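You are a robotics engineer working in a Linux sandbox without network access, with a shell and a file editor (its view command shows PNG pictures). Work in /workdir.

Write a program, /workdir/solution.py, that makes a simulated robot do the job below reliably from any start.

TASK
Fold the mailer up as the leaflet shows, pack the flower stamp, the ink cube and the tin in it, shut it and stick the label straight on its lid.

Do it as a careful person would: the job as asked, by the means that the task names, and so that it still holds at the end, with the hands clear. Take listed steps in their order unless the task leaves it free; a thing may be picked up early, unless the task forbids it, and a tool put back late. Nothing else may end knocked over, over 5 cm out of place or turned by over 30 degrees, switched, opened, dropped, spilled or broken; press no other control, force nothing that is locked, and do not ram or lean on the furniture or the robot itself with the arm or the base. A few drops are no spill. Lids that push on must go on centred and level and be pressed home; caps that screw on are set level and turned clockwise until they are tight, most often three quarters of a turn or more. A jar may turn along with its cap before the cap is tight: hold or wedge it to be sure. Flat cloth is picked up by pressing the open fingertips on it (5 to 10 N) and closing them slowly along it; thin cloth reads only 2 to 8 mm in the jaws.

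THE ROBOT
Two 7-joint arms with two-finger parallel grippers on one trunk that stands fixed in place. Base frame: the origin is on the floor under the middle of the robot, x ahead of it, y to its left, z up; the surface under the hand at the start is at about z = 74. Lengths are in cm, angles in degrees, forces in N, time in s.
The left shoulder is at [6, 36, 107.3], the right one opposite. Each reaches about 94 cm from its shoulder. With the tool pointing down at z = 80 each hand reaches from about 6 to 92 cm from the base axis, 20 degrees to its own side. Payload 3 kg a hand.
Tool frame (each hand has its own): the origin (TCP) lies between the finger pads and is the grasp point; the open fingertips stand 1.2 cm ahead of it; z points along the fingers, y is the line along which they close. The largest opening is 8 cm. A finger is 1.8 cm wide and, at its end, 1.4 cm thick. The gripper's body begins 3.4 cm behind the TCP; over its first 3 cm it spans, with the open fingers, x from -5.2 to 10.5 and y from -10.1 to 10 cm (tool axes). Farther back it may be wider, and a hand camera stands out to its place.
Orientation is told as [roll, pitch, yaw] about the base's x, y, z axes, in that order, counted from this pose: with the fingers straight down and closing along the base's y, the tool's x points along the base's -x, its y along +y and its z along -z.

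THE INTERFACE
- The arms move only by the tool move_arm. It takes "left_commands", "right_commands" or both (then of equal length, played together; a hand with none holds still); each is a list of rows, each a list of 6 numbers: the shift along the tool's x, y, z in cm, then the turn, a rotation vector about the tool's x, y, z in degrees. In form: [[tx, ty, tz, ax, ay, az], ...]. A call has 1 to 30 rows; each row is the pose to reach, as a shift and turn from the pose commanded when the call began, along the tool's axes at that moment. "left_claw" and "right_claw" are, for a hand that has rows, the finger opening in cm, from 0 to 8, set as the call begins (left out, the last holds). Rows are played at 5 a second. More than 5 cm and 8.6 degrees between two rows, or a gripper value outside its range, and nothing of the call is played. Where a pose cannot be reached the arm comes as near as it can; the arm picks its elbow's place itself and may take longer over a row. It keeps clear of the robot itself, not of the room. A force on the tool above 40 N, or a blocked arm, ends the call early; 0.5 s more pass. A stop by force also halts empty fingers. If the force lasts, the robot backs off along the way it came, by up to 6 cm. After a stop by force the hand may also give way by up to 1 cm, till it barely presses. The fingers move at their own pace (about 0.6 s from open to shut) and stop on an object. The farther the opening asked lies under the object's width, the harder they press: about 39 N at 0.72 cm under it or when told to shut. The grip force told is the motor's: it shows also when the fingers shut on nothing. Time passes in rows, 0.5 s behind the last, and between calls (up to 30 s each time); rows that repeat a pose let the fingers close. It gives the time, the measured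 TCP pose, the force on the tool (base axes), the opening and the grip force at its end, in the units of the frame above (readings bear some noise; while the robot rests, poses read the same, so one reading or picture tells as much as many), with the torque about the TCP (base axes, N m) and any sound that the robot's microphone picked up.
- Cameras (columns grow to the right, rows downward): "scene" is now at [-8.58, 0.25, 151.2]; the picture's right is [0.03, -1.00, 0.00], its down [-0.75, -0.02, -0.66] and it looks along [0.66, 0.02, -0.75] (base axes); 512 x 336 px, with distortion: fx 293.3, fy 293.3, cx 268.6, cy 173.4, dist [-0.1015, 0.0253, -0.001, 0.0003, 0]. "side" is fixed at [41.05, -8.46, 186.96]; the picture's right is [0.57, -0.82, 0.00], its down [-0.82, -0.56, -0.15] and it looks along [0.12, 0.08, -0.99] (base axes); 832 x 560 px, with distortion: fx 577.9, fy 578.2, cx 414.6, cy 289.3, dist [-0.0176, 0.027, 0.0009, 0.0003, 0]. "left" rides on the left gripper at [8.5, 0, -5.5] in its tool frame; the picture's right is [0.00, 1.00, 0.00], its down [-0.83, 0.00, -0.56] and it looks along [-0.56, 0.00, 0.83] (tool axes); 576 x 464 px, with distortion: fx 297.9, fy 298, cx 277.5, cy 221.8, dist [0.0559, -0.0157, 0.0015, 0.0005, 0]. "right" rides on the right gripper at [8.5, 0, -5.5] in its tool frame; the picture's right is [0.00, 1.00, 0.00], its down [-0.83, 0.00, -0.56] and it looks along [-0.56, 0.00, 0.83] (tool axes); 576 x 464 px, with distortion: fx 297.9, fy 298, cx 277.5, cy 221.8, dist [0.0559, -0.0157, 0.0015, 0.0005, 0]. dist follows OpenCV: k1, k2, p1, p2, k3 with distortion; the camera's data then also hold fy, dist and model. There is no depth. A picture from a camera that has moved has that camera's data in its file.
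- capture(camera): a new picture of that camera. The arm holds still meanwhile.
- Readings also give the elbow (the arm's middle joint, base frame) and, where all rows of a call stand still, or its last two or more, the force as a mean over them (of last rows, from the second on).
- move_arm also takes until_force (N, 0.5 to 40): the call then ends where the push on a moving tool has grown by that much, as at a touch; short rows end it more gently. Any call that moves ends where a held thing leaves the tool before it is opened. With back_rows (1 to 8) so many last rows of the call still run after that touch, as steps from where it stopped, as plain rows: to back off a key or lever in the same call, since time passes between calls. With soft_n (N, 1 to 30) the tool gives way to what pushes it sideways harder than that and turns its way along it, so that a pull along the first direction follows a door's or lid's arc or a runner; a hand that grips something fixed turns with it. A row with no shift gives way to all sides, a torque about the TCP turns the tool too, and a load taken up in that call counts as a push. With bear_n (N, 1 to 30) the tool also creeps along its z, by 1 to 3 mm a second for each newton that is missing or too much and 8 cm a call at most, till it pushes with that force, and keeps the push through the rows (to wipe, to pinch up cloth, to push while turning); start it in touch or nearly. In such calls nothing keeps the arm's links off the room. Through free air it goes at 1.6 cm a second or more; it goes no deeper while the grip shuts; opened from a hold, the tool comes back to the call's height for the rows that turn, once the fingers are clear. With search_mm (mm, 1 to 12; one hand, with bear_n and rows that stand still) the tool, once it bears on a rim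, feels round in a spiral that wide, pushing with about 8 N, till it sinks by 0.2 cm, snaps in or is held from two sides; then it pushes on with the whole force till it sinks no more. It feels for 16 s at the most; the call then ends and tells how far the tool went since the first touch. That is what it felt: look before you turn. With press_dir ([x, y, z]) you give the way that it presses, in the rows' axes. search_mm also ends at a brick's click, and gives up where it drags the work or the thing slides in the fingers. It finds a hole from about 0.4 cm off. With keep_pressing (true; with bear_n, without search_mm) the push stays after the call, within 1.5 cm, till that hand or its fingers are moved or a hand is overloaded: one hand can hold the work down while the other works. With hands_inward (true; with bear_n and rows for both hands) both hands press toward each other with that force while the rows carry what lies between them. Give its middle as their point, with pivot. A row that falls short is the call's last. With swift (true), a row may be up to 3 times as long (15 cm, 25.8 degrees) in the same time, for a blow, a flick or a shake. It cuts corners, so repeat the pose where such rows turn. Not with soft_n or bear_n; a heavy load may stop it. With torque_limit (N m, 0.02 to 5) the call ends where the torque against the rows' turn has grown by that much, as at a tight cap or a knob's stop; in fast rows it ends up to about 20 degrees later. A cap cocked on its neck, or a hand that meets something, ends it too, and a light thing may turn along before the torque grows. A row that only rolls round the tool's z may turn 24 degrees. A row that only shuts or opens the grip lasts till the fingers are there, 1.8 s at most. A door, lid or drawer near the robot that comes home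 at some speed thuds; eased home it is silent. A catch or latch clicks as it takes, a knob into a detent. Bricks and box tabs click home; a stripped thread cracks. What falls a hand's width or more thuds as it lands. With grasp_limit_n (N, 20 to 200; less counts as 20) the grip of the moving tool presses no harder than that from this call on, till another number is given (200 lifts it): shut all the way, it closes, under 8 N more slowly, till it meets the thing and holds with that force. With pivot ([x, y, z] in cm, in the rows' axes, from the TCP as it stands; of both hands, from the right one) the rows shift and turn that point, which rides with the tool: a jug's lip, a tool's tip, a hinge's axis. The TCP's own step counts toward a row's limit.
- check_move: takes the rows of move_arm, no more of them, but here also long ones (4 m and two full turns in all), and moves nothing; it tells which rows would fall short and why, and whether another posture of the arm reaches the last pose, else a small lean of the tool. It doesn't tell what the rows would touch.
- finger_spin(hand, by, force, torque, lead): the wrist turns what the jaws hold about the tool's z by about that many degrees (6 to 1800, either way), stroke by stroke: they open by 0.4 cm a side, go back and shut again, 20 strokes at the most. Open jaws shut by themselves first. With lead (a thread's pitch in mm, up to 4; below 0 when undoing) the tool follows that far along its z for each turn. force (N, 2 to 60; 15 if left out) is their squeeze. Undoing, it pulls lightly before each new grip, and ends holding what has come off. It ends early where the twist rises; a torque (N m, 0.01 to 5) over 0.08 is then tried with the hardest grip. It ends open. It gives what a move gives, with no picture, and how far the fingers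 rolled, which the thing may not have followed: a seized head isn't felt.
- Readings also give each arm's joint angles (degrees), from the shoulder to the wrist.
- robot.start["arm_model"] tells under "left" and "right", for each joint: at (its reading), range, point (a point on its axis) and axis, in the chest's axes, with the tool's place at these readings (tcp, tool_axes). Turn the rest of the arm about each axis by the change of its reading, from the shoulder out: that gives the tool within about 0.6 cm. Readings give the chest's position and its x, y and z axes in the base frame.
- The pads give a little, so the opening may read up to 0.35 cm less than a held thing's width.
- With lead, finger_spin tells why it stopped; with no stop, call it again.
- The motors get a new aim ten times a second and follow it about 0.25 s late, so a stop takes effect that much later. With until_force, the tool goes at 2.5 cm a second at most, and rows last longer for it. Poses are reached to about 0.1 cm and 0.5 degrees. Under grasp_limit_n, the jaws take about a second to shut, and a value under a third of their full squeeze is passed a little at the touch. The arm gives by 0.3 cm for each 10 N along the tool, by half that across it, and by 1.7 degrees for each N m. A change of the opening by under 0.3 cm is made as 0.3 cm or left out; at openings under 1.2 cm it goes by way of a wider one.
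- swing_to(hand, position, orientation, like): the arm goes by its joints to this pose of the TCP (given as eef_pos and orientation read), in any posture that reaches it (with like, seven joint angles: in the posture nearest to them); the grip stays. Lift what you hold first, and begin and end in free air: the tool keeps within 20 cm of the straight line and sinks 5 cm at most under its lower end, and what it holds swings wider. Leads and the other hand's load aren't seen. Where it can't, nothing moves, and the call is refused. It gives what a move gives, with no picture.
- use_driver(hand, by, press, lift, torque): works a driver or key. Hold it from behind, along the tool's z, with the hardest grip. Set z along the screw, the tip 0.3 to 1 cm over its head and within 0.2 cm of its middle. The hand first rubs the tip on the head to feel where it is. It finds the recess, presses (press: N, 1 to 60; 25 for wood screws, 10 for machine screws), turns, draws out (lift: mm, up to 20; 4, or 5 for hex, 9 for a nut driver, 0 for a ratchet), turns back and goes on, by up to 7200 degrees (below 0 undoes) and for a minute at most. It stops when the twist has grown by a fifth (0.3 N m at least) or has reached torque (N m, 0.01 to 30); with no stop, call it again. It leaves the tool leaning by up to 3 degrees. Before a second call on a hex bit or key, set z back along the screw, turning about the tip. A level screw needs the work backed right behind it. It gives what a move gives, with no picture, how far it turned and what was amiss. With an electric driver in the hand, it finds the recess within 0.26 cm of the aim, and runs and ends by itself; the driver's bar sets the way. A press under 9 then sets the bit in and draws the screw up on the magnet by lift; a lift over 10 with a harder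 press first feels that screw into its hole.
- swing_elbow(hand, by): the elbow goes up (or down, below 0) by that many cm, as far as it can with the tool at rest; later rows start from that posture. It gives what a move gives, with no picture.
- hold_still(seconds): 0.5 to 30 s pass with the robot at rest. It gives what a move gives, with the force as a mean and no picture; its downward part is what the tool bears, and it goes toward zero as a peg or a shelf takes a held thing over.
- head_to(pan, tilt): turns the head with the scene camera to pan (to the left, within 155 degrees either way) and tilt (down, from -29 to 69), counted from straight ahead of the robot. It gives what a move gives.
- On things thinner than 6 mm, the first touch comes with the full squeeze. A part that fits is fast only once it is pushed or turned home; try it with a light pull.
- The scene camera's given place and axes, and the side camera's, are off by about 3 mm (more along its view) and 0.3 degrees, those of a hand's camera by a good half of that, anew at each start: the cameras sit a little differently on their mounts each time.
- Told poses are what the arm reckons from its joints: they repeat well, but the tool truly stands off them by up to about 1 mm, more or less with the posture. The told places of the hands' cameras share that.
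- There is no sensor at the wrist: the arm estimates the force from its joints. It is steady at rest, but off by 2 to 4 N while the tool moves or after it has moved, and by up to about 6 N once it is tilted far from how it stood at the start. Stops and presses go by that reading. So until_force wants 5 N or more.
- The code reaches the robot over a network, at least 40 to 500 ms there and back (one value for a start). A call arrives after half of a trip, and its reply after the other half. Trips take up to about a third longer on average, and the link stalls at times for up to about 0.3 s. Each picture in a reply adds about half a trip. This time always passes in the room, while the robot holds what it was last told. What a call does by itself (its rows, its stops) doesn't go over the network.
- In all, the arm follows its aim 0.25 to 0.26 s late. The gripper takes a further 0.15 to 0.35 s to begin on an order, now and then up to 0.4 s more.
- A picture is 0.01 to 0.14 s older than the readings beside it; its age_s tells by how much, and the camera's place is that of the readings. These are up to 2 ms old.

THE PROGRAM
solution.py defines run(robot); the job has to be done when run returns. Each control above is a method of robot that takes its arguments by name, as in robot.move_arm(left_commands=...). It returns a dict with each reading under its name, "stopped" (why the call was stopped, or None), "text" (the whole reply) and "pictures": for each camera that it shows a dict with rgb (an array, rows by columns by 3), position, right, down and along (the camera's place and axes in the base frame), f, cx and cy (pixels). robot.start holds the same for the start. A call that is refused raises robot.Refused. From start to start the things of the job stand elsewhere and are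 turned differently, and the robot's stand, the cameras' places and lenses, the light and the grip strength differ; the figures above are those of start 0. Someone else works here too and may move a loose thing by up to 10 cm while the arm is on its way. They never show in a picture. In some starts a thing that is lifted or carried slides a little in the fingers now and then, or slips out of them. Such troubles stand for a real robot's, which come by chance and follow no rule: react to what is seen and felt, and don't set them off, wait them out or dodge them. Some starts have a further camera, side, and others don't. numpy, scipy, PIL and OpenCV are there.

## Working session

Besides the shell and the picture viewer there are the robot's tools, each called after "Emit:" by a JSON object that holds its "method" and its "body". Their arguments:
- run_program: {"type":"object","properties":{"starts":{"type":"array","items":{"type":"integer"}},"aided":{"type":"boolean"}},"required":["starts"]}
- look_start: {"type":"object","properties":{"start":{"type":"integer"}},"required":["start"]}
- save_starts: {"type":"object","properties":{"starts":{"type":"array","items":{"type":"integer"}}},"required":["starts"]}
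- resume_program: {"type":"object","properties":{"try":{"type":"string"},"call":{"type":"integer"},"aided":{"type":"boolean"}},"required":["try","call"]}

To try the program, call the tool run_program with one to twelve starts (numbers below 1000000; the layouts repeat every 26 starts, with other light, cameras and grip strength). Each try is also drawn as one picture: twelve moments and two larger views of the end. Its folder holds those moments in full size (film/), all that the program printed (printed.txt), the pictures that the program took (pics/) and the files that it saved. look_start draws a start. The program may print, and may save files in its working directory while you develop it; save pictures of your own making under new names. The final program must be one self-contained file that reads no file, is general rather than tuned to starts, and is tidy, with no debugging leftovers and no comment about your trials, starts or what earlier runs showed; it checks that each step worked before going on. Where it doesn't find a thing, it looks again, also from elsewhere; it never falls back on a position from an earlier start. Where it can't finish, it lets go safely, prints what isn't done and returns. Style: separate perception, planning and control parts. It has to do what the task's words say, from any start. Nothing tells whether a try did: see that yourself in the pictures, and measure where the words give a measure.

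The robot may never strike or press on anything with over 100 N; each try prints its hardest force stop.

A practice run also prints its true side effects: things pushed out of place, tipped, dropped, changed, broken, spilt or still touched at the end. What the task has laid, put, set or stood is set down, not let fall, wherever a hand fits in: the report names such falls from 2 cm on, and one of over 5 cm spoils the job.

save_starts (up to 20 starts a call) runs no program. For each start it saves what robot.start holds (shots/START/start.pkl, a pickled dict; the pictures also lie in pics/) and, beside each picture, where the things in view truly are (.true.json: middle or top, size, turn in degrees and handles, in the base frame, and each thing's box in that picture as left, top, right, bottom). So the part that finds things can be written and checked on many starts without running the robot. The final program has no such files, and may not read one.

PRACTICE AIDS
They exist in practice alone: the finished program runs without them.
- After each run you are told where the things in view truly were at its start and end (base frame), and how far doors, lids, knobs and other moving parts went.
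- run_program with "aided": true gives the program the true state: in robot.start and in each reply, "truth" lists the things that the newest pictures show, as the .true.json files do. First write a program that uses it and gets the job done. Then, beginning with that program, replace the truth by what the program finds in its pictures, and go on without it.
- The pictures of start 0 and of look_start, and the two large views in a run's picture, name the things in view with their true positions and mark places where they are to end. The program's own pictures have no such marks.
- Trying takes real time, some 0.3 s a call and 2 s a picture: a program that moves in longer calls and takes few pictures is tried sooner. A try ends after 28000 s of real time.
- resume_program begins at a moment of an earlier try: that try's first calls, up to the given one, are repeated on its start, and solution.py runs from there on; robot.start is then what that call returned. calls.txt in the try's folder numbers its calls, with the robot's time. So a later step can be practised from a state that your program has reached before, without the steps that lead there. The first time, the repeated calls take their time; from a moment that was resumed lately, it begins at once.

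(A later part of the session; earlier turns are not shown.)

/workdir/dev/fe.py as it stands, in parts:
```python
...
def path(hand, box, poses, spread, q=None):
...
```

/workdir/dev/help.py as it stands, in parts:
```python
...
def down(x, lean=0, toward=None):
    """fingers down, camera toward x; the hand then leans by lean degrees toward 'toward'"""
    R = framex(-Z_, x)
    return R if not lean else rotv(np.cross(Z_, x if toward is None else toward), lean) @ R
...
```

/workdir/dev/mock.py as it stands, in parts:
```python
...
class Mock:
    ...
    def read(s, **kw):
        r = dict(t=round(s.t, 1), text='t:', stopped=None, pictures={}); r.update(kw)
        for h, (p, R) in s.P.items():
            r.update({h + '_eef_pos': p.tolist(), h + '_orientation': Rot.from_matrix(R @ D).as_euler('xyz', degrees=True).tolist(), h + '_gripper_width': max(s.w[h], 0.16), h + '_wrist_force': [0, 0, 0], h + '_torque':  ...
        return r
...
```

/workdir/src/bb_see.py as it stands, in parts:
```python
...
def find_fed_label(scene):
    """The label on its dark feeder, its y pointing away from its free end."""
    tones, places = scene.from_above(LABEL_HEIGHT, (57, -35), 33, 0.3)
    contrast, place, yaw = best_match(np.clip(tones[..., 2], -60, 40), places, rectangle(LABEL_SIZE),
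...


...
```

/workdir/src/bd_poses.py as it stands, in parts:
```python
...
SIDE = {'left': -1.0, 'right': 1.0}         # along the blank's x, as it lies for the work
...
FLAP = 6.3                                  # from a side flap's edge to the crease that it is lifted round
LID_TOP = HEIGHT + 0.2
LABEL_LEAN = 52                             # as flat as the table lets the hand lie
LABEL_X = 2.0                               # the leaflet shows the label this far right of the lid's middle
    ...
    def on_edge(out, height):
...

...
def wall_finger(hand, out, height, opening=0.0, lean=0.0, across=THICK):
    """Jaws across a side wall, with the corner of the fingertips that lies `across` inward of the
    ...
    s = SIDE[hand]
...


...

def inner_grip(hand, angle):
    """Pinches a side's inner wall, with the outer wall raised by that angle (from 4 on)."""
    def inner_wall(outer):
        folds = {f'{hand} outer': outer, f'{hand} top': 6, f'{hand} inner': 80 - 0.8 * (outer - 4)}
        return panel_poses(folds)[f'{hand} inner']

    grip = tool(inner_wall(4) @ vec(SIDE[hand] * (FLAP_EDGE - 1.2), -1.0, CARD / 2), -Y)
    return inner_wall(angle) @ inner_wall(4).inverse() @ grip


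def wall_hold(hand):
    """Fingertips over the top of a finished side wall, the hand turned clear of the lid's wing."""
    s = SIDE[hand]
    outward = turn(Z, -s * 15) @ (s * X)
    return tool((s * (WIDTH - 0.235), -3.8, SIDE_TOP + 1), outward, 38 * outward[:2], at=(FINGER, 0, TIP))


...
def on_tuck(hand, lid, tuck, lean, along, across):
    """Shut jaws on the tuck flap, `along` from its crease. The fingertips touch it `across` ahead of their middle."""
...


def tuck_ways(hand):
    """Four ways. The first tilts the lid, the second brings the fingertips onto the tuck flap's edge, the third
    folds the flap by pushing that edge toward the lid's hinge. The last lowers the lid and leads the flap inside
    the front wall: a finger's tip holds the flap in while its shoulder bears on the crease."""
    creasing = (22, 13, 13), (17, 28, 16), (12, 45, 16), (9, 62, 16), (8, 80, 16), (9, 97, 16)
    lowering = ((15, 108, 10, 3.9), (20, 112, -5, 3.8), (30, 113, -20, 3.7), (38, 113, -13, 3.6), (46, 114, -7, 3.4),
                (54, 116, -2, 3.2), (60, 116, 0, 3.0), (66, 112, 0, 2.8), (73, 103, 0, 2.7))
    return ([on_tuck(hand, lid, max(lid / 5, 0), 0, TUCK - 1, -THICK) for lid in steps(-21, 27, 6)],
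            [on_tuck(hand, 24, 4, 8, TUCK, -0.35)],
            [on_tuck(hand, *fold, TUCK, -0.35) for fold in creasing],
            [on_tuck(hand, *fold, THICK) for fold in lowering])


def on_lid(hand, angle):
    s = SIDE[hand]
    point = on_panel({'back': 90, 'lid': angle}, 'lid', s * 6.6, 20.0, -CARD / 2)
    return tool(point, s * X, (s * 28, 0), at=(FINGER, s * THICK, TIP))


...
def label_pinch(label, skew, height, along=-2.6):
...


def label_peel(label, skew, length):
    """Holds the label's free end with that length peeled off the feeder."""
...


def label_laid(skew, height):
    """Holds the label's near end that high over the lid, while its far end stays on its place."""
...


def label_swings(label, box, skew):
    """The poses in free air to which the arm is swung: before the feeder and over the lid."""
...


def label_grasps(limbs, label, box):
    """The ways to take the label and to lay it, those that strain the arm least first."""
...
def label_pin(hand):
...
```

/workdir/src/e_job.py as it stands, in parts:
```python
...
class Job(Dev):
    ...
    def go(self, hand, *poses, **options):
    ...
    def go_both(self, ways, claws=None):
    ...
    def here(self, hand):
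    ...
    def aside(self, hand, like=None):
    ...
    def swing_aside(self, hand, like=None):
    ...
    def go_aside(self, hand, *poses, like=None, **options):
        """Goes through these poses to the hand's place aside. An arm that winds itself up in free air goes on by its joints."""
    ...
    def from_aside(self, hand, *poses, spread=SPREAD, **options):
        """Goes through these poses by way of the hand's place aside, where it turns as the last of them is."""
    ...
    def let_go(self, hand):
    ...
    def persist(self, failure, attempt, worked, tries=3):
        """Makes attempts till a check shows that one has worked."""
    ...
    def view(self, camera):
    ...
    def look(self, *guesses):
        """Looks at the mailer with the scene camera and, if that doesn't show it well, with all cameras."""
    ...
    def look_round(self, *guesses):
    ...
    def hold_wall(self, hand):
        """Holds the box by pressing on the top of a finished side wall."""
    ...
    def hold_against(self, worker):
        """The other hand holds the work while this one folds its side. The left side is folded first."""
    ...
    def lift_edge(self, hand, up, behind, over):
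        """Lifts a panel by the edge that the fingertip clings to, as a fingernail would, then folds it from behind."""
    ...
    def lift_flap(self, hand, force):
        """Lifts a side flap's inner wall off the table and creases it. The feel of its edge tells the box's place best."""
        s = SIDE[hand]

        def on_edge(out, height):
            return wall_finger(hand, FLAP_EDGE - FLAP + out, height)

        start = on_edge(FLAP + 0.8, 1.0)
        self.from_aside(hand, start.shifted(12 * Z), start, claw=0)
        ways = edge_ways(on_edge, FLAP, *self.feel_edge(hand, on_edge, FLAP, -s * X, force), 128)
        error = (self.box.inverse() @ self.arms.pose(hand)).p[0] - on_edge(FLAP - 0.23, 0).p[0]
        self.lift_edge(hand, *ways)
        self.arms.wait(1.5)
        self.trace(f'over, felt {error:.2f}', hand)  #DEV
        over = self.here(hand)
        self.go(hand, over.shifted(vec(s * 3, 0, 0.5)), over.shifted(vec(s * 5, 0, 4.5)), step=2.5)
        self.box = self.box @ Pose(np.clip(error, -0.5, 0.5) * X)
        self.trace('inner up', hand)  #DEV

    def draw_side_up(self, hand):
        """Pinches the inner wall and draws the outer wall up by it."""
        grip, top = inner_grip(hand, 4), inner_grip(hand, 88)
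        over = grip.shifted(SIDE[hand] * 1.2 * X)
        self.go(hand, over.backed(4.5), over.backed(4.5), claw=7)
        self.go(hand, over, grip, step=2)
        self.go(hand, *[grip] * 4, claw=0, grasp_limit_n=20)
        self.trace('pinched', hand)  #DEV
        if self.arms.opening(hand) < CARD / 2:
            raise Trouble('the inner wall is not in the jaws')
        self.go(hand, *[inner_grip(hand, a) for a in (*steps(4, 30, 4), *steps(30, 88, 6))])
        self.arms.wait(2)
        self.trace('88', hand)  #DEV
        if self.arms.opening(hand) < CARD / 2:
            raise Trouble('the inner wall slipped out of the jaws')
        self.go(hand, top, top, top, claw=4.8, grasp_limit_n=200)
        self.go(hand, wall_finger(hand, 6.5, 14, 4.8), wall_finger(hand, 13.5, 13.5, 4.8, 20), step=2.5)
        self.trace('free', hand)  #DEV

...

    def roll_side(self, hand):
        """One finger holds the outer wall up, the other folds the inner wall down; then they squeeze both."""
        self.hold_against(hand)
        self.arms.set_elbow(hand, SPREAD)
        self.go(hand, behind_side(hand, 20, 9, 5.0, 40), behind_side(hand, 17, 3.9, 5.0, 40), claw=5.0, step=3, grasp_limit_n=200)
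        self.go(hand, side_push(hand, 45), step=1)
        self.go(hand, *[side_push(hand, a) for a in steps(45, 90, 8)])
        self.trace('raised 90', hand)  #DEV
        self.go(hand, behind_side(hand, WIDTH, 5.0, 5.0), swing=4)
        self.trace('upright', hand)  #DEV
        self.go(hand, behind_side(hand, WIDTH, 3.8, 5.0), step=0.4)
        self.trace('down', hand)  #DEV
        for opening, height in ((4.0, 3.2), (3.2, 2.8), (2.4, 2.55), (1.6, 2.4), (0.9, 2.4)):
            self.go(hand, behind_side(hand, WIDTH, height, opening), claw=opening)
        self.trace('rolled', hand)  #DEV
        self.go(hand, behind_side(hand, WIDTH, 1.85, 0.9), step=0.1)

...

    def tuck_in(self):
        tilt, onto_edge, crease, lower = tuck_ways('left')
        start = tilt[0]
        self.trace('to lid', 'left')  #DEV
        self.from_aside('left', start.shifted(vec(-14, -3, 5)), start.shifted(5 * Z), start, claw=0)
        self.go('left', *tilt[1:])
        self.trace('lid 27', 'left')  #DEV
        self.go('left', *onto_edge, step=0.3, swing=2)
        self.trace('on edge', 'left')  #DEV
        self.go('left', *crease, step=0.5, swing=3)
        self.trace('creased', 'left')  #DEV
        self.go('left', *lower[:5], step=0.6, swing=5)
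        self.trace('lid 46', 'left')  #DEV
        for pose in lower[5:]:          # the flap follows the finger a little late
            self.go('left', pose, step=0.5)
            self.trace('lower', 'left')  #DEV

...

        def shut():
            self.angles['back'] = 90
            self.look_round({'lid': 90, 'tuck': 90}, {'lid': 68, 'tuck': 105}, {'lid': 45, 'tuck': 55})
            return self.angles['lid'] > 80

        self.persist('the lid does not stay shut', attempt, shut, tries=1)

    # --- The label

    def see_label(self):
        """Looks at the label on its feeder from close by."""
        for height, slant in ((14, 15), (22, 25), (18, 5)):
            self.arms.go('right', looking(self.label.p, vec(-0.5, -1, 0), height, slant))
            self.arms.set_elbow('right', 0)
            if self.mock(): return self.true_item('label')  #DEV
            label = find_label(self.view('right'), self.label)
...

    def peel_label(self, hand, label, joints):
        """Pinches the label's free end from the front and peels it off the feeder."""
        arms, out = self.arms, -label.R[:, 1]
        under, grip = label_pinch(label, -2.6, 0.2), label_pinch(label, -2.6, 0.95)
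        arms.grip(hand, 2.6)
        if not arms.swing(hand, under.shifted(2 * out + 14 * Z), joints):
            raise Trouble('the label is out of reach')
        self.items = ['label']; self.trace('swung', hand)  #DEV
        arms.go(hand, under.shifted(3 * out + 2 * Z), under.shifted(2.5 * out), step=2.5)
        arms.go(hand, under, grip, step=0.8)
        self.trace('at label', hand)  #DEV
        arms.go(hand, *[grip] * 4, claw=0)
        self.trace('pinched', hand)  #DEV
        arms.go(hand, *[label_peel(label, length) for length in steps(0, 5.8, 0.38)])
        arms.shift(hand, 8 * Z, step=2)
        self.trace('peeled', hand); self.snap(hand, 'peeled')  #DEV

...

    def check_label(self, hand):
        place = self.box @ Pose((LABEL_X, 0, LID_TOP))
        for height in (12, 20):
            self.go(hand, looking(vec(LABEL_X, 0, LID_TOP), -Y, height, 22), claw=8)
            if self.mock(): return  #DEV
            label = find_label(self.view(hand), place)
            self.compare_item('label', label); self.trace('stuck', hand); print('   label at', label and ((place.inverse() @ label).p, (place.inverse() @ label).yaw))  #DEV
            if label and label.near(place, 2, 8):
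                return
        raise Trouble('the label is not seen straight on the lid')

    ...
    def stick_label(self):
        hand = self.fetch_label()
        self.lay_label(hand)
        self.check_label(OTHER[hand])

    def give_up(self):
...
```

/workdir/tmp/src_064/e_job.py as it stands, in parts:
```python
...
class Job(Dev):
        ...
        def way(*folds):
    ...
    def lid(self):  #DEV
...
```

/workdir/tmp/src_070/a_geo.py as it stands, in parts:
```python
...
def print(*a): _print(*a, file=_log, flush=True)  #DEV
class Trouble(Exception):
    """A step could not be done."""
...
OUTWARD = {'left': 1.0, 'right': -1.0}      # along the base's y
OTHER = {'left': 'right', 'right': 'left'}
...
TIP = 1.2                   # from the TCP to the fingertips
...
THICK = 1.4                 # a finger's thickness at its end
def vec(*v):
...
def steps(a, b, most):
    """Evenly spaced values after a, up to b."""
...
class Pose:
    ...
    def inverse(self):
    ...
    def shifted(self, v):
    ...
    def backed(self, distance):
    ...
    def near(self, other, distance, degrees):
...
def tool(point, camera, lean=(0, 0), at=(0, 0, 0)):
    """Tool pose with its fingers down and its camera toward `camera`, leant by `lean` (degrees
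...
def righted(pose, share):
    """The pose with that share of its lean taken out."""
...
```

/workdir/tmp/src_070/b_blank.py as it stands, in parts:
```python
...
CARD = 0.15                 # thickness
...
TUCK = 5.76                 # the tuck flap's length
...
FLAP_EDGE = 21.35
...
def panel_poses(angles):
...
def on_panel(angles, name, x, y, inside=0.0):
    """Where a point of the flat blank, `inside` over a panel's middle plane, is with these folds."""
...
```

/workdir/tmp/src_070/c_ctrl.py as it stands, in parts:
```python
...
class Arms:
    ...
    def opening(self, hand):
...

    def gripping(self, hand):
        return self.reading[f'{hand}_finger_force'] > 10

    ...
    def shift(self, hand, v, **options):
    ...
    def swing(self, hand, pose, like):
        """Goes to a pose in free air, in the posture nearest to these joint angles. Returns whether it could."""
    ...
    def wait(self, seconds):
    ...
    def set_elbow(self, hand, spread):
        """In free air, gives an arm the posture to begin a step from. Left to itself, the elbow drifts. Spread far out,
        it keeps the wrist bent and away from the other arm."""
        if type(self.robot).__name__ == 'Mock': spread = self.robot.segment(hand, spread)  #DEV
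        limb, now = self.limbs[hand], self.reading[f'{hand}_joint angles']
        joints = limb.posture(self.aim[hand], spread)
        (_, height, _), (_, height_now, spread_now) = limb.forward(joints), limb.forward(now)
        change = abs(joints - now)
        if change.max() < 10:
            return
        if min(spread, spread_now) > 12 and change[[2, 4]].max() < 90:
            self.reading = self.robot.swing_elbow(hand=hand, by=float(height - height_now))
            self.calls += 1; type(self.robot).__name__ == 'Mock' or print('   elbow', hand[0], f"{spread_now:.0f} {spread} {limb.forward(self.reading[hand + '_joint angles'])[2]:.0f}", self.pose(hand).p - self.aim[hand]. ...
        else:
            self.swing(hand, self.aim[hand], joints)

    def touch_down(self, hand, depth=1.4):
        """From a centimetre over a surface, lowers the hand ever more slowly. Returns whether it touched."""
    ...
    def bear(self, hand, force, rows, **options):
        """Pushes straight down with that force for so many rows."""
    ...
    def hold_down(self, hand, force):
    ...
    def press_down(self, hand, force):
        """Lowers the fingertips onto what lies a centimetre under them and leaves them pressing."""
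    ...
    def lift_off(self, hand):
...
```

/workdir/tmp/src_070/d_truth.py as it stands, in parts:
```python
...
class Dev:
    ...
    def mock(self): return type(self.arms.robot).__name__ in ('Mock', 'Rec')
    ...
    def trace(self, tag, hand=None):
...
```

```bash
cd /workdir; python3 - <<'E'
import sys; sys.path.insert(0,'dev'); from sub import sub
# --- label
s=open('src/e_job.py').read(); i=s.index('    def peel_label'); j=s.index('    def check_label')
s=s[:i]+'''    def reach_label(self, label, grasp):
        """Brings the open jaws round the label's free end from the front. Returns whether the arm got there."""
        arms, hand, skew = self.arms, grasp.hand, grasp.skew
        if hand == 'left':
            arms.go('right', tool((50, -62, 108), -X))
            arms.set_elbow('left', 0)
        arms.grip(hand, 2.6)
        if not arms.swing(hand, label_swings(label, self.box, skew)[0], grasp.pinching):
            return False
        self.items = ['label']; self.trace('swung', hand)  #DEV
        before = label_pinch(label, skew, 2.2, -5.6), label_pinch(label, skew, 0.2, -5.1)
        try:
            arms.go(hand, *before, step=2.5)
            arms.go(hand, label_pinch(label, skew, 0.2), label_pinch(label, skew, 0.95), step=0.8)
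        except Trouble:
            arms.go(hand, before[0], before[0].shifted(12 * Z))
            return False
        self.trace('at label', hand)  #DEV
        return True

    def peel_label(self, label, grasp):
        """Peels the label off its feeder and brings it over the lid. Returns whether it has left the feeder."""
        arms, hand, over_lid = self.arms, grasp.hand, label_swings(label, self.box, grasp.skew)[1]
        arms.go(hand, *[arms.aim[hand]] * 4, claw=0)
        self.trace('pinched', hand)  #DEV
        arms.go(hand, *[label_peel(label, grasp.skew, length) for length in steps(0, 5.8, 0.38)])
        arms.shift(hand, 8 * Z, step=2)
        self.trace('peeled', hand)  #DEV
        if not (arms.swing(hand, over_lid, grasp.laying) or arms.swing(hand, over_lid, arms.joints(hand))):
            raise Trouble('the lid is out of reach')
        if self.mock(): return True  #DEV
        left_behind = find_fed_label(self.view('scene'))
        return not (left_behind and left_behind.near(label, 2, 15))

    def fetch_label(self):
        """Returns the grasp by which the label then hangs over the lid."""
        choice = 0
        for _ in range(5):
            self.go_both({hand: [self.aside(hand)] for hand in OUTWARD})
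            label = self.see_label()
            grasp = label_grasps(self.arms.limbs, label, self.box)[choice]
            self.mock() or print('   grasp', grasp[:3])  #DEV
            if not self.reach_label(label, grasp):
                choice += 1
            elif self.peel_label(label, grasp):
                return grasp
            print('   RETRY label')  #DEV
            self.swing_aside(grasp.hand, like=tool(Z, -Y))
        raise Trouble('the label could not be taken off its feeder')

    def lay_label(self, grasp):
        """Lays the label on the lid from its far end on. The other hand pins it while the first lets go, then presses it on."""
        arms, hand, skew, other = self.arms, grasp.hand, grasp.skew, OTHER[grasp.hand]
        s, pin = SIDE[other], label_pin(other)
        low = THICK * np.sin(np.radians(LABEL_LEAN)) + 0.25 + 0.01 * abs(skew)
        self.go(hand, label_laid(skew, 6).shifted(Z), step=2)
        self.trace('over lid', hand)  #DEV
        self.go(hand, *[label_laid(skew, height) for height in steps(6, low, 0.28)])
        self.trace('laid', hand)  #DEV
        self.from_aside(other, pin.shifted(vec(s * 12, 3, 6)), pin, claw=0)
        arms.press_down(other, 8)
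        self.trace('pinned', other)  #DEV
        free = label_laid(skew, low).shifted(0.45 * Z)
        self.go(hand, free, free, free, claw=1.2)
        self.go(hand, free.shifted(-3.5 * Y), step=0.4)
        self.trace('drawn', hand)  #DEV
        self.go(hand, free.shifted(vec(0, -4.5, 3.5)), free.shifted(vec(-s * 3, -3, 7)))
        self.swing_aside(hand, like=tool(Z, -Y))
        arms.lift_off(other)
        for y in (2.7, 0, -2.7):
            dab = tool((LABEL_X, y, LID_TOP + 1), -Y, at=(0, 0, TIP))
            self.go(other, dab.shifted(1.5 * Z), dab, claw=2)
            arms.touch_down(other, 1.8)
            arms.bear(other, 10, 4)
            self.trace('dabbed', other)  #DEV
            arms.lift_off(other)

'''+s[j:]
open('src/e_job.py','w').write(s)
sub('e_job', """        hand = self.fetch_label()
        self.lay_label(hand)
        self.check_label(OTHER[hand])
""", """        grasp = self.fetch_label()
        self.lay_label(grasp)
        self.check_label(OTHER[grasp.hand])
""")
sub('c_ctrl', """    def gripping(self, hand):""", """    def joints(self, hand):
        return self.reading[f'{hand}_joint angles']

    def gripping(self, hand):""")
sub('c_ctrl', "limb, now = self.limbs[hand], self.reading[f'{hand}_joint angles']", "limb, now = self.limbs[hand], self.joints(hand)")
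# --- side recovery
s=open('src/e_job.py').read(); i=s.index('    def draw_side_up'); j=s.index('    def roll_side')
s=s[:i]+'''    def pinch_inner_wall(self, hand, *way):
        if self.go(hand, *way, step=2, until_force=12):
            raise Trouble('the inner wall is not where it should be')
        self.go(hand, *[way[-1]] * 4, claw=0, grasp_limit_n=20)
        self.trace('pinched', hand)  #DEV
        if self.arms.opening(hand) < CARD / 2:
            raise Trouble('the inner wall is not in the jaws')

    def draw_side_up(self, hand, depth):
        """Draws the outer wall up by the inner wall, which is pinched that deep."""
        self.go(hand, *[inner_grip(hand, a, depth) for a in (*steps(4, 30, 4), *steps(30, 88, 6))])
        self.arms.wait(2)
        self.trace('88', hand)  #DEV
        if self.arms.opening(hand) < CARD / 2:
            raise Trouble('the inner wall slipped out of the jaws')
        self.go(hand, *[inner_grip(hand, 88, depth)] * 3, claw=4.8, grasp_limit_n=200)
        self.go(hand, wall_finger(hand, 6.5, 14, 4.8), wall_finger(hand, 13.5, 13.5, 4.8, 20), step=2.5)
        self.trace('free', hand)  #DEV

    def raise_by_inner_wall(self, hand):
        grip = inner_grip(hand, 4, PINCH)
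        over = grip.shifted(SIDE[hand] * 1.2 * X)
        self.go(hand, over.backed(4.5), over.backed(4.5), claw=7)
        self.pinch_inner_wall(hand, over, grip)
        self.draw_side_up(hand, PINCH)

    def raise_buckled_side(self, hand):
        """The inner wall has bent the wrong way and sticks out level. It is pinched from the side and bent upright."""
        first, *way = unbending_way(hand)
        self.from_aside(hand, righted(first.backed(5).shifted(6 * Z), 0.5), first.backed(5), claw=8)
        self.pinch_inner_wall(hand, first)
        self.go(hand, *way, step=1)
        self.arms.wait(3)
        self.trace('unbent', hand)  #DEV
        self.draw_side_up(hand, DEEP_PINCH)

    def raise_side(self, hand):
        outer, inner, forces = f'{hand} outer', f'{hand} inner', iter((7, 5.5, 9, 7, 11))

        def attempt():
            self.hold_against(hand)
            bend = self.angles.get(inner, 0)
            if bend < -25:
                self.raise_buckled_side(hand)
            else:
                self.lift_flap(hand, next(forces)) if bend < 40 else self.go_aside(hand, like=inner_grip(hand, 4, PINCH))
                self.raise_by_inner_wall(hand)
            self.angles.update({outer: 50, inner: 52})

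        def stands():
            return self.angles.get(outer, 0) > 30 and self.angles[inner] > 25

        def risen():
            if not stands():
                self.look(*[{outer: a, inner: b} for a, b in ((0, 5), (0, 66), (45, 55), (55, -58))])
            return stands()

        self.persist(f'the {hand} side did not rise', attempt, risen, tries=5)

'''+s[j:]
open('src/e_job.py','w').write(s)
sub('e_job', """        self.lift_edge(hand, *ways)
        self.arms.wait(1.5)""", """        if getattr(self, 'provoke', 0): self.provoke = 0; self.go(hand, on_edge(FLAP - 1.6, self.here(hand).p[2] - TIP), step=0.1); self.trace('provoked', hand); ways = (ways[0][3:], *ways[1:])  #DEV
        self.lift_edge(hand, *ways)
        self.arms.wait(1.5)""")
s=open('src/bd_poses.py').read(); i=s.index('def inner_grip'); j=s.index('def wall_hold')
s=s[:i]+'''def inner_grip(hand, angle, depth):
    """Pinches a side's inner wall that far from its edge, with the outer wall raised by that angle (from 4 on)."""
    def inner_wall(outer):
        folds = {f'{hand} outer': outer, f'{hand} top': 6, f'{hand} inner': 80 - 0.8 * (outer - 4)}
        return panel_poses(folds)[f'{hand} inner']

    grip = tool(inner_wall(4) @ vec(SIDE[hand] * (FLAP_EDGE - depth), -1.0, CARD / 2), -Y)
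    return inner_wall(angle) @ inner_wall(4).inverse() @ grip


def unbending_way(hand):
    """A deep pinch on the inner wall that turns it from sloping outward to past upright, and presses the outer wall down."""
    def grip(outer, slope):
        folds = {f'{hand} outer': outer, f'{hand} inner': slope - outer}
        return tool(on_panel(folds, f'{hand} inner', s * (FLAP_EDGE - DEEP_PINCH), -1.0), -Y, (s * (90 - slope), 0))

    s = SIDE[hand]
    return [grip(outer, slope) for outer, slope in np.linspace((28, 48), (5, 100), 10)]


'''+s[j:]
open('src/bd_poses.py','w').write(s)
sub('bd_poses', "LID_TOP =", "PINCH, DEEP_PINCH = 1.2, 2.4                # from the inner wall's edge to the TCP\nLID_TOP =")
# --- lid
sub('bd_poses', "[on_tuck(hand, *fold, THICK) for fold in lowering])", "[on_tuck(hand, *fold, THICK).shifted(0.25 * Y) for fold in lowering])")
sub('bd_poses', "def on_lid(", '''def before_tuck(hand, lid, tuck):
    """A finger's side before the edge of a tuck flap that has stayed outside."""
    s = SIDE[hand]
    edge = on_panel({'back': 90, 'lid': lid, 'tuck': tuck}, 'tuck', s * 3.3, 23.51 + TUCK)
    return tool(edge + vec(0, -1.5, -1.5), s * X, (0, 12), at=(0, -s * THICK, TIP))


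def on_lid(''')
s=open('src/e_job.py').read(); i=s.index('    def tuck_in'); j=s.index('    # --- The label')
s=s[:i]+'''    def fold_tuck(self):
        """Tilts the upright lid and folds its tuck flap."""
        tilt, onto_edge, crease, lower = tuck_ways('left')
        start = tilt[0]
        self.trace('to lid', 'left')  #DEV
        self.from_aside('left', start.shifted(vec(-14, -3, 5)), start.shifted(5 * Z), start, claw=0)
        self.go('left', *tilt[1:])
        self.trace('lid 27', 'left')  #DEV
        self.go('left', *onto_edge, step=0.3, swing=2)
        self.trace('on edge', 'left')  #DEV
        self.go('left', *crease, step=0.5, swing=3)
        self.trace('creased', 'left')  #DEV
        self.go('left', *lower[:5], step=0.6, swing=5)
        self.trace('lid 46', 'left')  #DEV

    def refold_tuck(self):
        """Pushes in a tuck flap that sticks out from the half shut lid, which raises the lid again."""
        start = before_tuck('left', self.angles['lid'], self.angles['tuck'])
        self.from_aside('left', start.shifted(vec(-3, 0, 7)), start, claw=0)
        self.trace('before tuck', 'left')  #DEV
        self.go('left', tuck_ways('left')[-1][4], step=0.5)
        self.trace('refolded', 'left')  #DEV

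    def lower_lid(self):
        for pose in tuck_ways('left')[-1][5:]:          # the flap follows the finger a little late
            if getattr(self, 'spoil', 0): pose = pose.shifted(-1.0 * Y)  #DEV
            self.go('left', pose, step=0.5)
            self.trace('lower', 'left')  #DEV
        self.spoil = 0  #DEV

    def press_lid(self):
        """Moves the hand that held the side wall onto the lid and presses it home, while the other lets go of the tuck flap."""
        arms, held, tucking = self.arms, self.here('right'), self.here('left')
        self.go('right', held.shifted(vec(0.3, 0, 1.1)), held.shifted(vec(2.5, 0, 1.7)), step=1)
        self.go('right', held.shifted(vec(2.5, 2, 6.7)), on_lid('right', 66).shifted(3.5 * Z), on_lid('right', 66), step=2)
        if self.go('right', on_lid('right', 74), step=0.5, until_force=15):
            raise Trouble('the tuck flap stands on the front wall')
        self.trace('on lid', 'right')  #DEV
        self.go('left', tucking.shifted(-1.5 * Y), tool(tucking.p + vec(-2, -2.7, 1), -X, (0, 8)), step=0.7)
        self.go('right', *[on_lid('right', angle) for angle in steps(74, 86, 2)])
        self.trace('lid 86', 'right')  #DEV
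        arms.bear('right', 12, 10)
        arms.hold_down('right', 12)
        self.go_aside('left', tool(self.here('left').p + vec(-3, 2, 5), -X, (0, 8)))
        self.trace('lid pressed', 'right')  #DEV
        self.let_go('right')
        self.trace('shut', 'right')  #DEV

    def shut_lid(self):
        def attempt():
            self.hold_wall('right')
            self.fold_tuck() if self.angles.get('lid', 0) < 30 else self.refold_tuck()
            self.lower_lid()
            self.press_lid()

        def shut():
            self.angles['back'] = 90
            self.look_round(*[{'lid': a, 'tuck': b} for a, b in ((90, 90), (68, 105), (45, 55), (5, 5))])
            return self.angles['lid'] > 80

        self.persist('the lid does not stay shut', attempt, shut)

'''+s[j:]
open('src/e_job.py','w').write(s)
E
./build all; time (OMP_NUM_THREADS=1 LIM=0.6 python3 dev/runmock.py | python3 dev/agg.py) 2>&1 | cut -c1-200 | tail -40
```

```text
front ear back:l.speed (6): 20:-4.3 18:-3.9 7:-3.8 19:-2.8 21:0.1 11:0.5
front over:l.FOLD (2): 13:-0.8 16:-0.8
to tin:l.FOLD (3): 19:-0.7 9:-0.7 16:-0.2
back ear back:l.wind (3): 13:-0.5 23:-0.4 16:-0.3
at front ear:l.wind (3): 13:-0.5 16:-0.3 23:-0.3
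drawn:l.FOLD (2): 23:-0.5 16:-0.3
placed:r.FOLD (7): 24:-0.5 5:-0.5 8:-0.1 4:0.4 18:0.5 3:0.5
to deep front:r.FOLD (4): 24:-0.5 5:-0.1 8:0.3 4:0.5
down:r.FOLD (7): 5:-0.5 24:-0.3 8:-0.1 18:0.4 19:0.4 4:0.5
to front:l.FOLD (2): 16:-0.4 13:-0.3
hover:l.FOLD (4): 19:-0.4 9:-0.1 16:0.5 13:0.6
gripped:l.FOLD (4): 19:-0.4 9:-0.2 16:0.4 13:0.5
deep front:r.FOLD (3): 24:-0.4 5:0.0 8:0.4
pinched:r.feeder (1): 1:-0.3
back ear back:l.FOLD (3): 13:-0.3 7:-0.2 19:0.5
pinched:r.j7 (1): 12:0.0
64:l.FOLD (2): 13:0.0 16:0.0
to flower stamp:l.FOLD (1): 13:-0.0
to pinch:r.feeder (1): 1:0.1
to pinch:r.j7 (1): 12:0.1
released:l.FOLD (2): 23:0.1 16:0.4
slid:l.FOLD (2): 23:0.2 16:0.4
wing 155:l.FOLD (2): 23:0.2 16:0.4
front over:r.FOLD (1): 19:0.3
away:r.feeder (1): 19:0.3
to front:r.feeder (1): 24:0.3
back ear back:l.j4 (2): 13:0.4 7:0.5
64:r.feeder (1): 24:0.4
free:l.board (1): 24:0.4
placed:l.board (2): 11:0.5 3:0.5
real	2m20.291s
user	4m24.353s
sys	0m13.263s
```

```bash
cd /workdir && ls && cat build && wc -l src/*.py && cat src/z_run.py src/d_truth.py
```

```text
L
L2
S
T
build
dev
pics
runs
shots
solution.py
src
start0
tmp
#!/usr/bin/env python3
import sys; sys.path.insert(0, '/workdir/dev')
from layouts import layout
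S = {None: []}; keys = [None]
for a in sys.argv[1:]:
    if a[0] == '<':
        run, call = a[1:].split(':'); st = [x for x in map(eval, open(f'/workdir/runs/{run}/states.txt')) if x[0] == int(call)][-1]
        S[None].append(f'!job.restore({st[0]}, {st[2]})')
    elif a[0] == '@': keys = [int(n) for n in a[1:].split(',')]
    else:
        for k in keys: S.setdefault(k, []).extend("survey clear_board raise_front place_blank raise_back stand_walls fold_side('left') move_box('left',job.room.places()[1]) fold_side('right') pack move_box('right',job.room.places()[1]) fold_wing('right') fold_wing('left') shut_lid stick_label".split() if a == 'all' else [a])
C = {n: [*layout(n)['mailer']['centre'][:2], layout(n)['mailer']['yaw']] for n in S if n is not None}
open('/workdir/solution.py', 'w').write(''.join(open(f'/workdir/src/{f}.py').read() for f in 'a_geo b_blank bb_see bc_plan bd_poses c_ctrl d_truth e_job z_run'.split()) + f'STAGES = {S}\nCENTRES = {C}\n')
   143 src/a_geo.py
    68 src/b_blank.py
   266 src/bb_see.py
   163 src/bc_plan.py
   318 src/bd_poses.py
   183 src/c_ctrl.py
    70 src/d_truth.py
   889 src/e_job.py
    17 src/z_run.py
  2117 total


def run(robot):
    job = Job(robot)
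    if job.mock(): robot.job, robot.outlines = job, mailer_outlines
    try:
        stages = STAGES[None]
        m = robot.T['mailer'] if job.mock() else things(robot.start).get('mailer')
        for n, c in CENTRES.items():
            if m and np.hypot(*np.subtract(m['centre'][:2], c[:2])) < 0.3 and abs(m['yaw'] - c[2]) < 2: stages = STAGES.get(n, stages)
        for stage in stages:
            job.mock() or print('==', stage[:30], 'call', job.arms.calls)
            job.mock() or job.save(stage)
            exec(stage[1:], globals(), dict(job=job)) if stage[0] == '!' else eval('job.' + stage + ('' if stage.endswith(')') else '()'))
    except Exception:
        job.report()
    job.mock() or print('== end call', job.arms.calls)


NAMES = {'front wall': 'front', 'back wall': 'back', 'lid': 'lid', 'tuck flap': 'tuck'}
for _h in ('left', 'right'):
    for _a, _b in (('outer wall', 'outer'), ('wall top', 'top'), ('inner wall', 'inner'), ('front ear', 'front ear'), ('back ear', 'back ear'), ('lid wing', 'wing')): NAMES[f'{_h} {_a}'] = f'{_h} {_b}'
def things(r):
    t = r.get('truth') or []
    if isinstance(t, dict): t = t['things']
    return {x['name']: x for x in t}
def short(n): return {'front': 'F', 'back': 'B'}.get(n) or (n if ' ' not in n else n[0].upper() + ''.join(w[0] for w in n.split()[1:]))
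class Dev:
    seen = {}
    def mock(self): return type(self.arms.robot).__name__ in ('Mock', 'Rec')
    def true_box(self):
        m = self.arms.robot.T['mailer'] if self.mock() else things(self.arms.reading)['mailer']
        return flat_pose(*m['centre'][:2], 74, m['yaw'])
    def true_item(self, name):
        if not self.mock():
            for t in (things(self.arms.robot.start), things(self.arms.reading)): self.known = {**getattr(self, 'known', {}), **t}
        t = self.arms.robot.T[name] if self.mock() else self.known[name]
        return flat_pose(*t['centre'][:2], t['centre'][2] if name == 'label' else t.get('foot_top_z', (0, 74.9))[1], t['yaw'])
    def true_angles(self):
        for n, t in things(self.arms.reading).items():
            if n[7:] in NAMES: self.seen[NAMES[n[7:]]] = t['now']
        return self.seen
    def trace(self, tag, hand=None):
        if self.mock(): self.arms.robot.mark(tag, hand); return
        r = self.arms.reading; T = things(r); m = T.get('mailer'); self.true_angles()
        guess = ''
        for n, k, sg in (('front wall', 'front ear', -1), ('back wall', 'back ear', 1)):
            for h in ('right', 'left'):
                e = T.get(f'mailer {h} {k}')
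                if m and e and 'mailer ' + n not in T and abs(e['now']) < 4:
                    q = flat_pose(*m['centre'], m['yaw']).inverse() @ e['centre']; guess += f" {n[0]}~{np.degrees(np.arctan2(q[2], sg * q[1] - DEPTH)):.0f}"; break
        if m and T.get('mailer tuck flap', {}).get('now', 0) > 15:
            P = flat_pose(*m['centre'][:2], 74, m['yaw']).inverse(); guess += ' tk' + str((P @ T['mailer tuck flap']['centre'])[1:]) + (f" tip{(P @ (self.arms.pose(hand) @ vec(0, -SIDE[hand] * THICK, TIP)))[1:]}" if hand else '')
        if getattr(self, 'items', 0): guess = ' '.join(f"{n[:3]}{(self.box.inverse() @ T[n]['centre']).round(1)}/{T[n]['tilt']}/{wrapped(T[n]['yaw'] - self.box.yaw):.0f}" for n in ('tin', 'ink cube', 'flower stamp', 'label') if n in T and n in self.items); m = None; T = {}
        print(f"{r['t']:.0f} {tag}:{guess}", m and f"({m['centre'][0]},{m['centre'][1]},{m['centre'][2] - 74:.1f} {m['yaw']:.0f} {m['tilt']})", ' '.join(f"{short(v)}={T['mailer ' + k]['now']:.0f}" for k, v in NAMES.items() if 'mailer ' + k in T and abs(T['mailer ' + k]['now']) > 1.5),
              *([] if hand is None else [f"| {hand[0]} p={(self.box.inverse() @ self.arms.pose(hand)).p} F={(self.box.R.T @ self.arms.force(hand)).round(1)} w={self.arms.opening(hand)}" + (f" H={self.arms.force(OTHER[hand])[2]:.0f}" if abs(self.arms.force(OTHER[hand])[2]) > 4 else '') + f" q={np.array(r[hand + '_joint angles']).astype(int)}"]))
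    def report(self):
        print('   TROUBLE', [l.strip().split(', in ')[-1] if 'line' in l else l for l in traceback.format_exc().split('\n') if 'line' in l or 'Error' in l or 'Trouble:' in l], [np.int32(self.arms.reading[k + "_joint angles"]).tolist() for k in ("left", "right")])
    shots = 0
    def keep(self, cam):
        r = self.arms.shot; self.shots += 1
        pickle.dump(dict(pic=r['pictures'][cam], truth=r.get('truth'), box=self.box and (self.box.p, self.box.R), angles=dict(self.angles), true_angles=dict(self.seen), correction=(self.correction.p, self.correction.R)), open(f'v{self.shots:02d}_{cam}.pkl', 'wb'))
    def pretend(self):
        self.box = self.true_box(); self.label = self.true_item('label'); self.board = self.true_item('project board')
        self.room = Room(*find_table_span(View(self.arms.robot.start['pictures']['scene'])), self.board, self.label) if 'scene' in self.arms.robot.start.get('pictures', {}) else None
    def compare(self, free=()):
        T = things(self.arms.shot)
        if 'mailer' not in T: return print('   look', self.shots, self.box.p[:2], f'{self.box.yaw:.1f}', {short(n): round(self.angles[n]) for n in free})
        m = T['mailer']; true = flat_pose(*m['centre'][:2], 74, m['yaw']); e = true.inverse() @ self.box
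        for n, t in T.items():
            if n[7:] in NAMES: self.seen[NAMES[n[7:]]] = t['now']
        print('   look', self.shots, 'err', e.p[:2], f'{e.yaw:.1f}', ' '.join(f"{short(n)}={self.angles[n]:.0f}/{self.seen.get(n, -99):.0f}" for n in free))
        if np.linalg.norm(e.p) > 0.45 or abs(e.yaw) > 2: print('   BAD LOOK')
    def compare_item(self, name, item):
        t = things(self.arms.shot).get(name)
        print('   see', self.shots, name, item and (t and ((item.p[:2] - t['centre'][:2]), round(wrapped(item.yaw - t['yaw'], 0, 90), 1)) or item.p), '' if item else t)
    def snap(self, cam, name):
        if self.mock(): return
        self.arms.picture(cam); self.keep(cam); print('   snap', self.shots, name)
    def save(self, stage):
        if self.room is None: return
        f = lambda P: [*P.p.round(3).tolist(), *Rotation.from_matrix(P.R).as_rotvec().round(6).tolist()]
        open('states.txt', 'a').write(repr((self.arms.calls, stage[:30], dict(box=f(self.box), board=f(self.board), label=f(self.label), correction=f(self.correction), span=(float(self.room.edge), float(self.room.leaflet)), angles={k: round(float(v), 1) for k, v in self.angles.items()}, pressing=self.arms.pressing))) + '\n')
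    def restore(self, calls, state):
        g = lambda v: Pose(v[:3], Rotation.from_rotvec(v[3:]).as_matrix())
        self.box, self.board, self.label, self.correction = (g(state[k]) for k in ('box', 'board', 'label', 'correction'))
        self.room = Room(*state['span'], self.board, self.label); self.angles = state['angles']; self.arms.pressing = state['pressing']; self.arms.calls = calls
```

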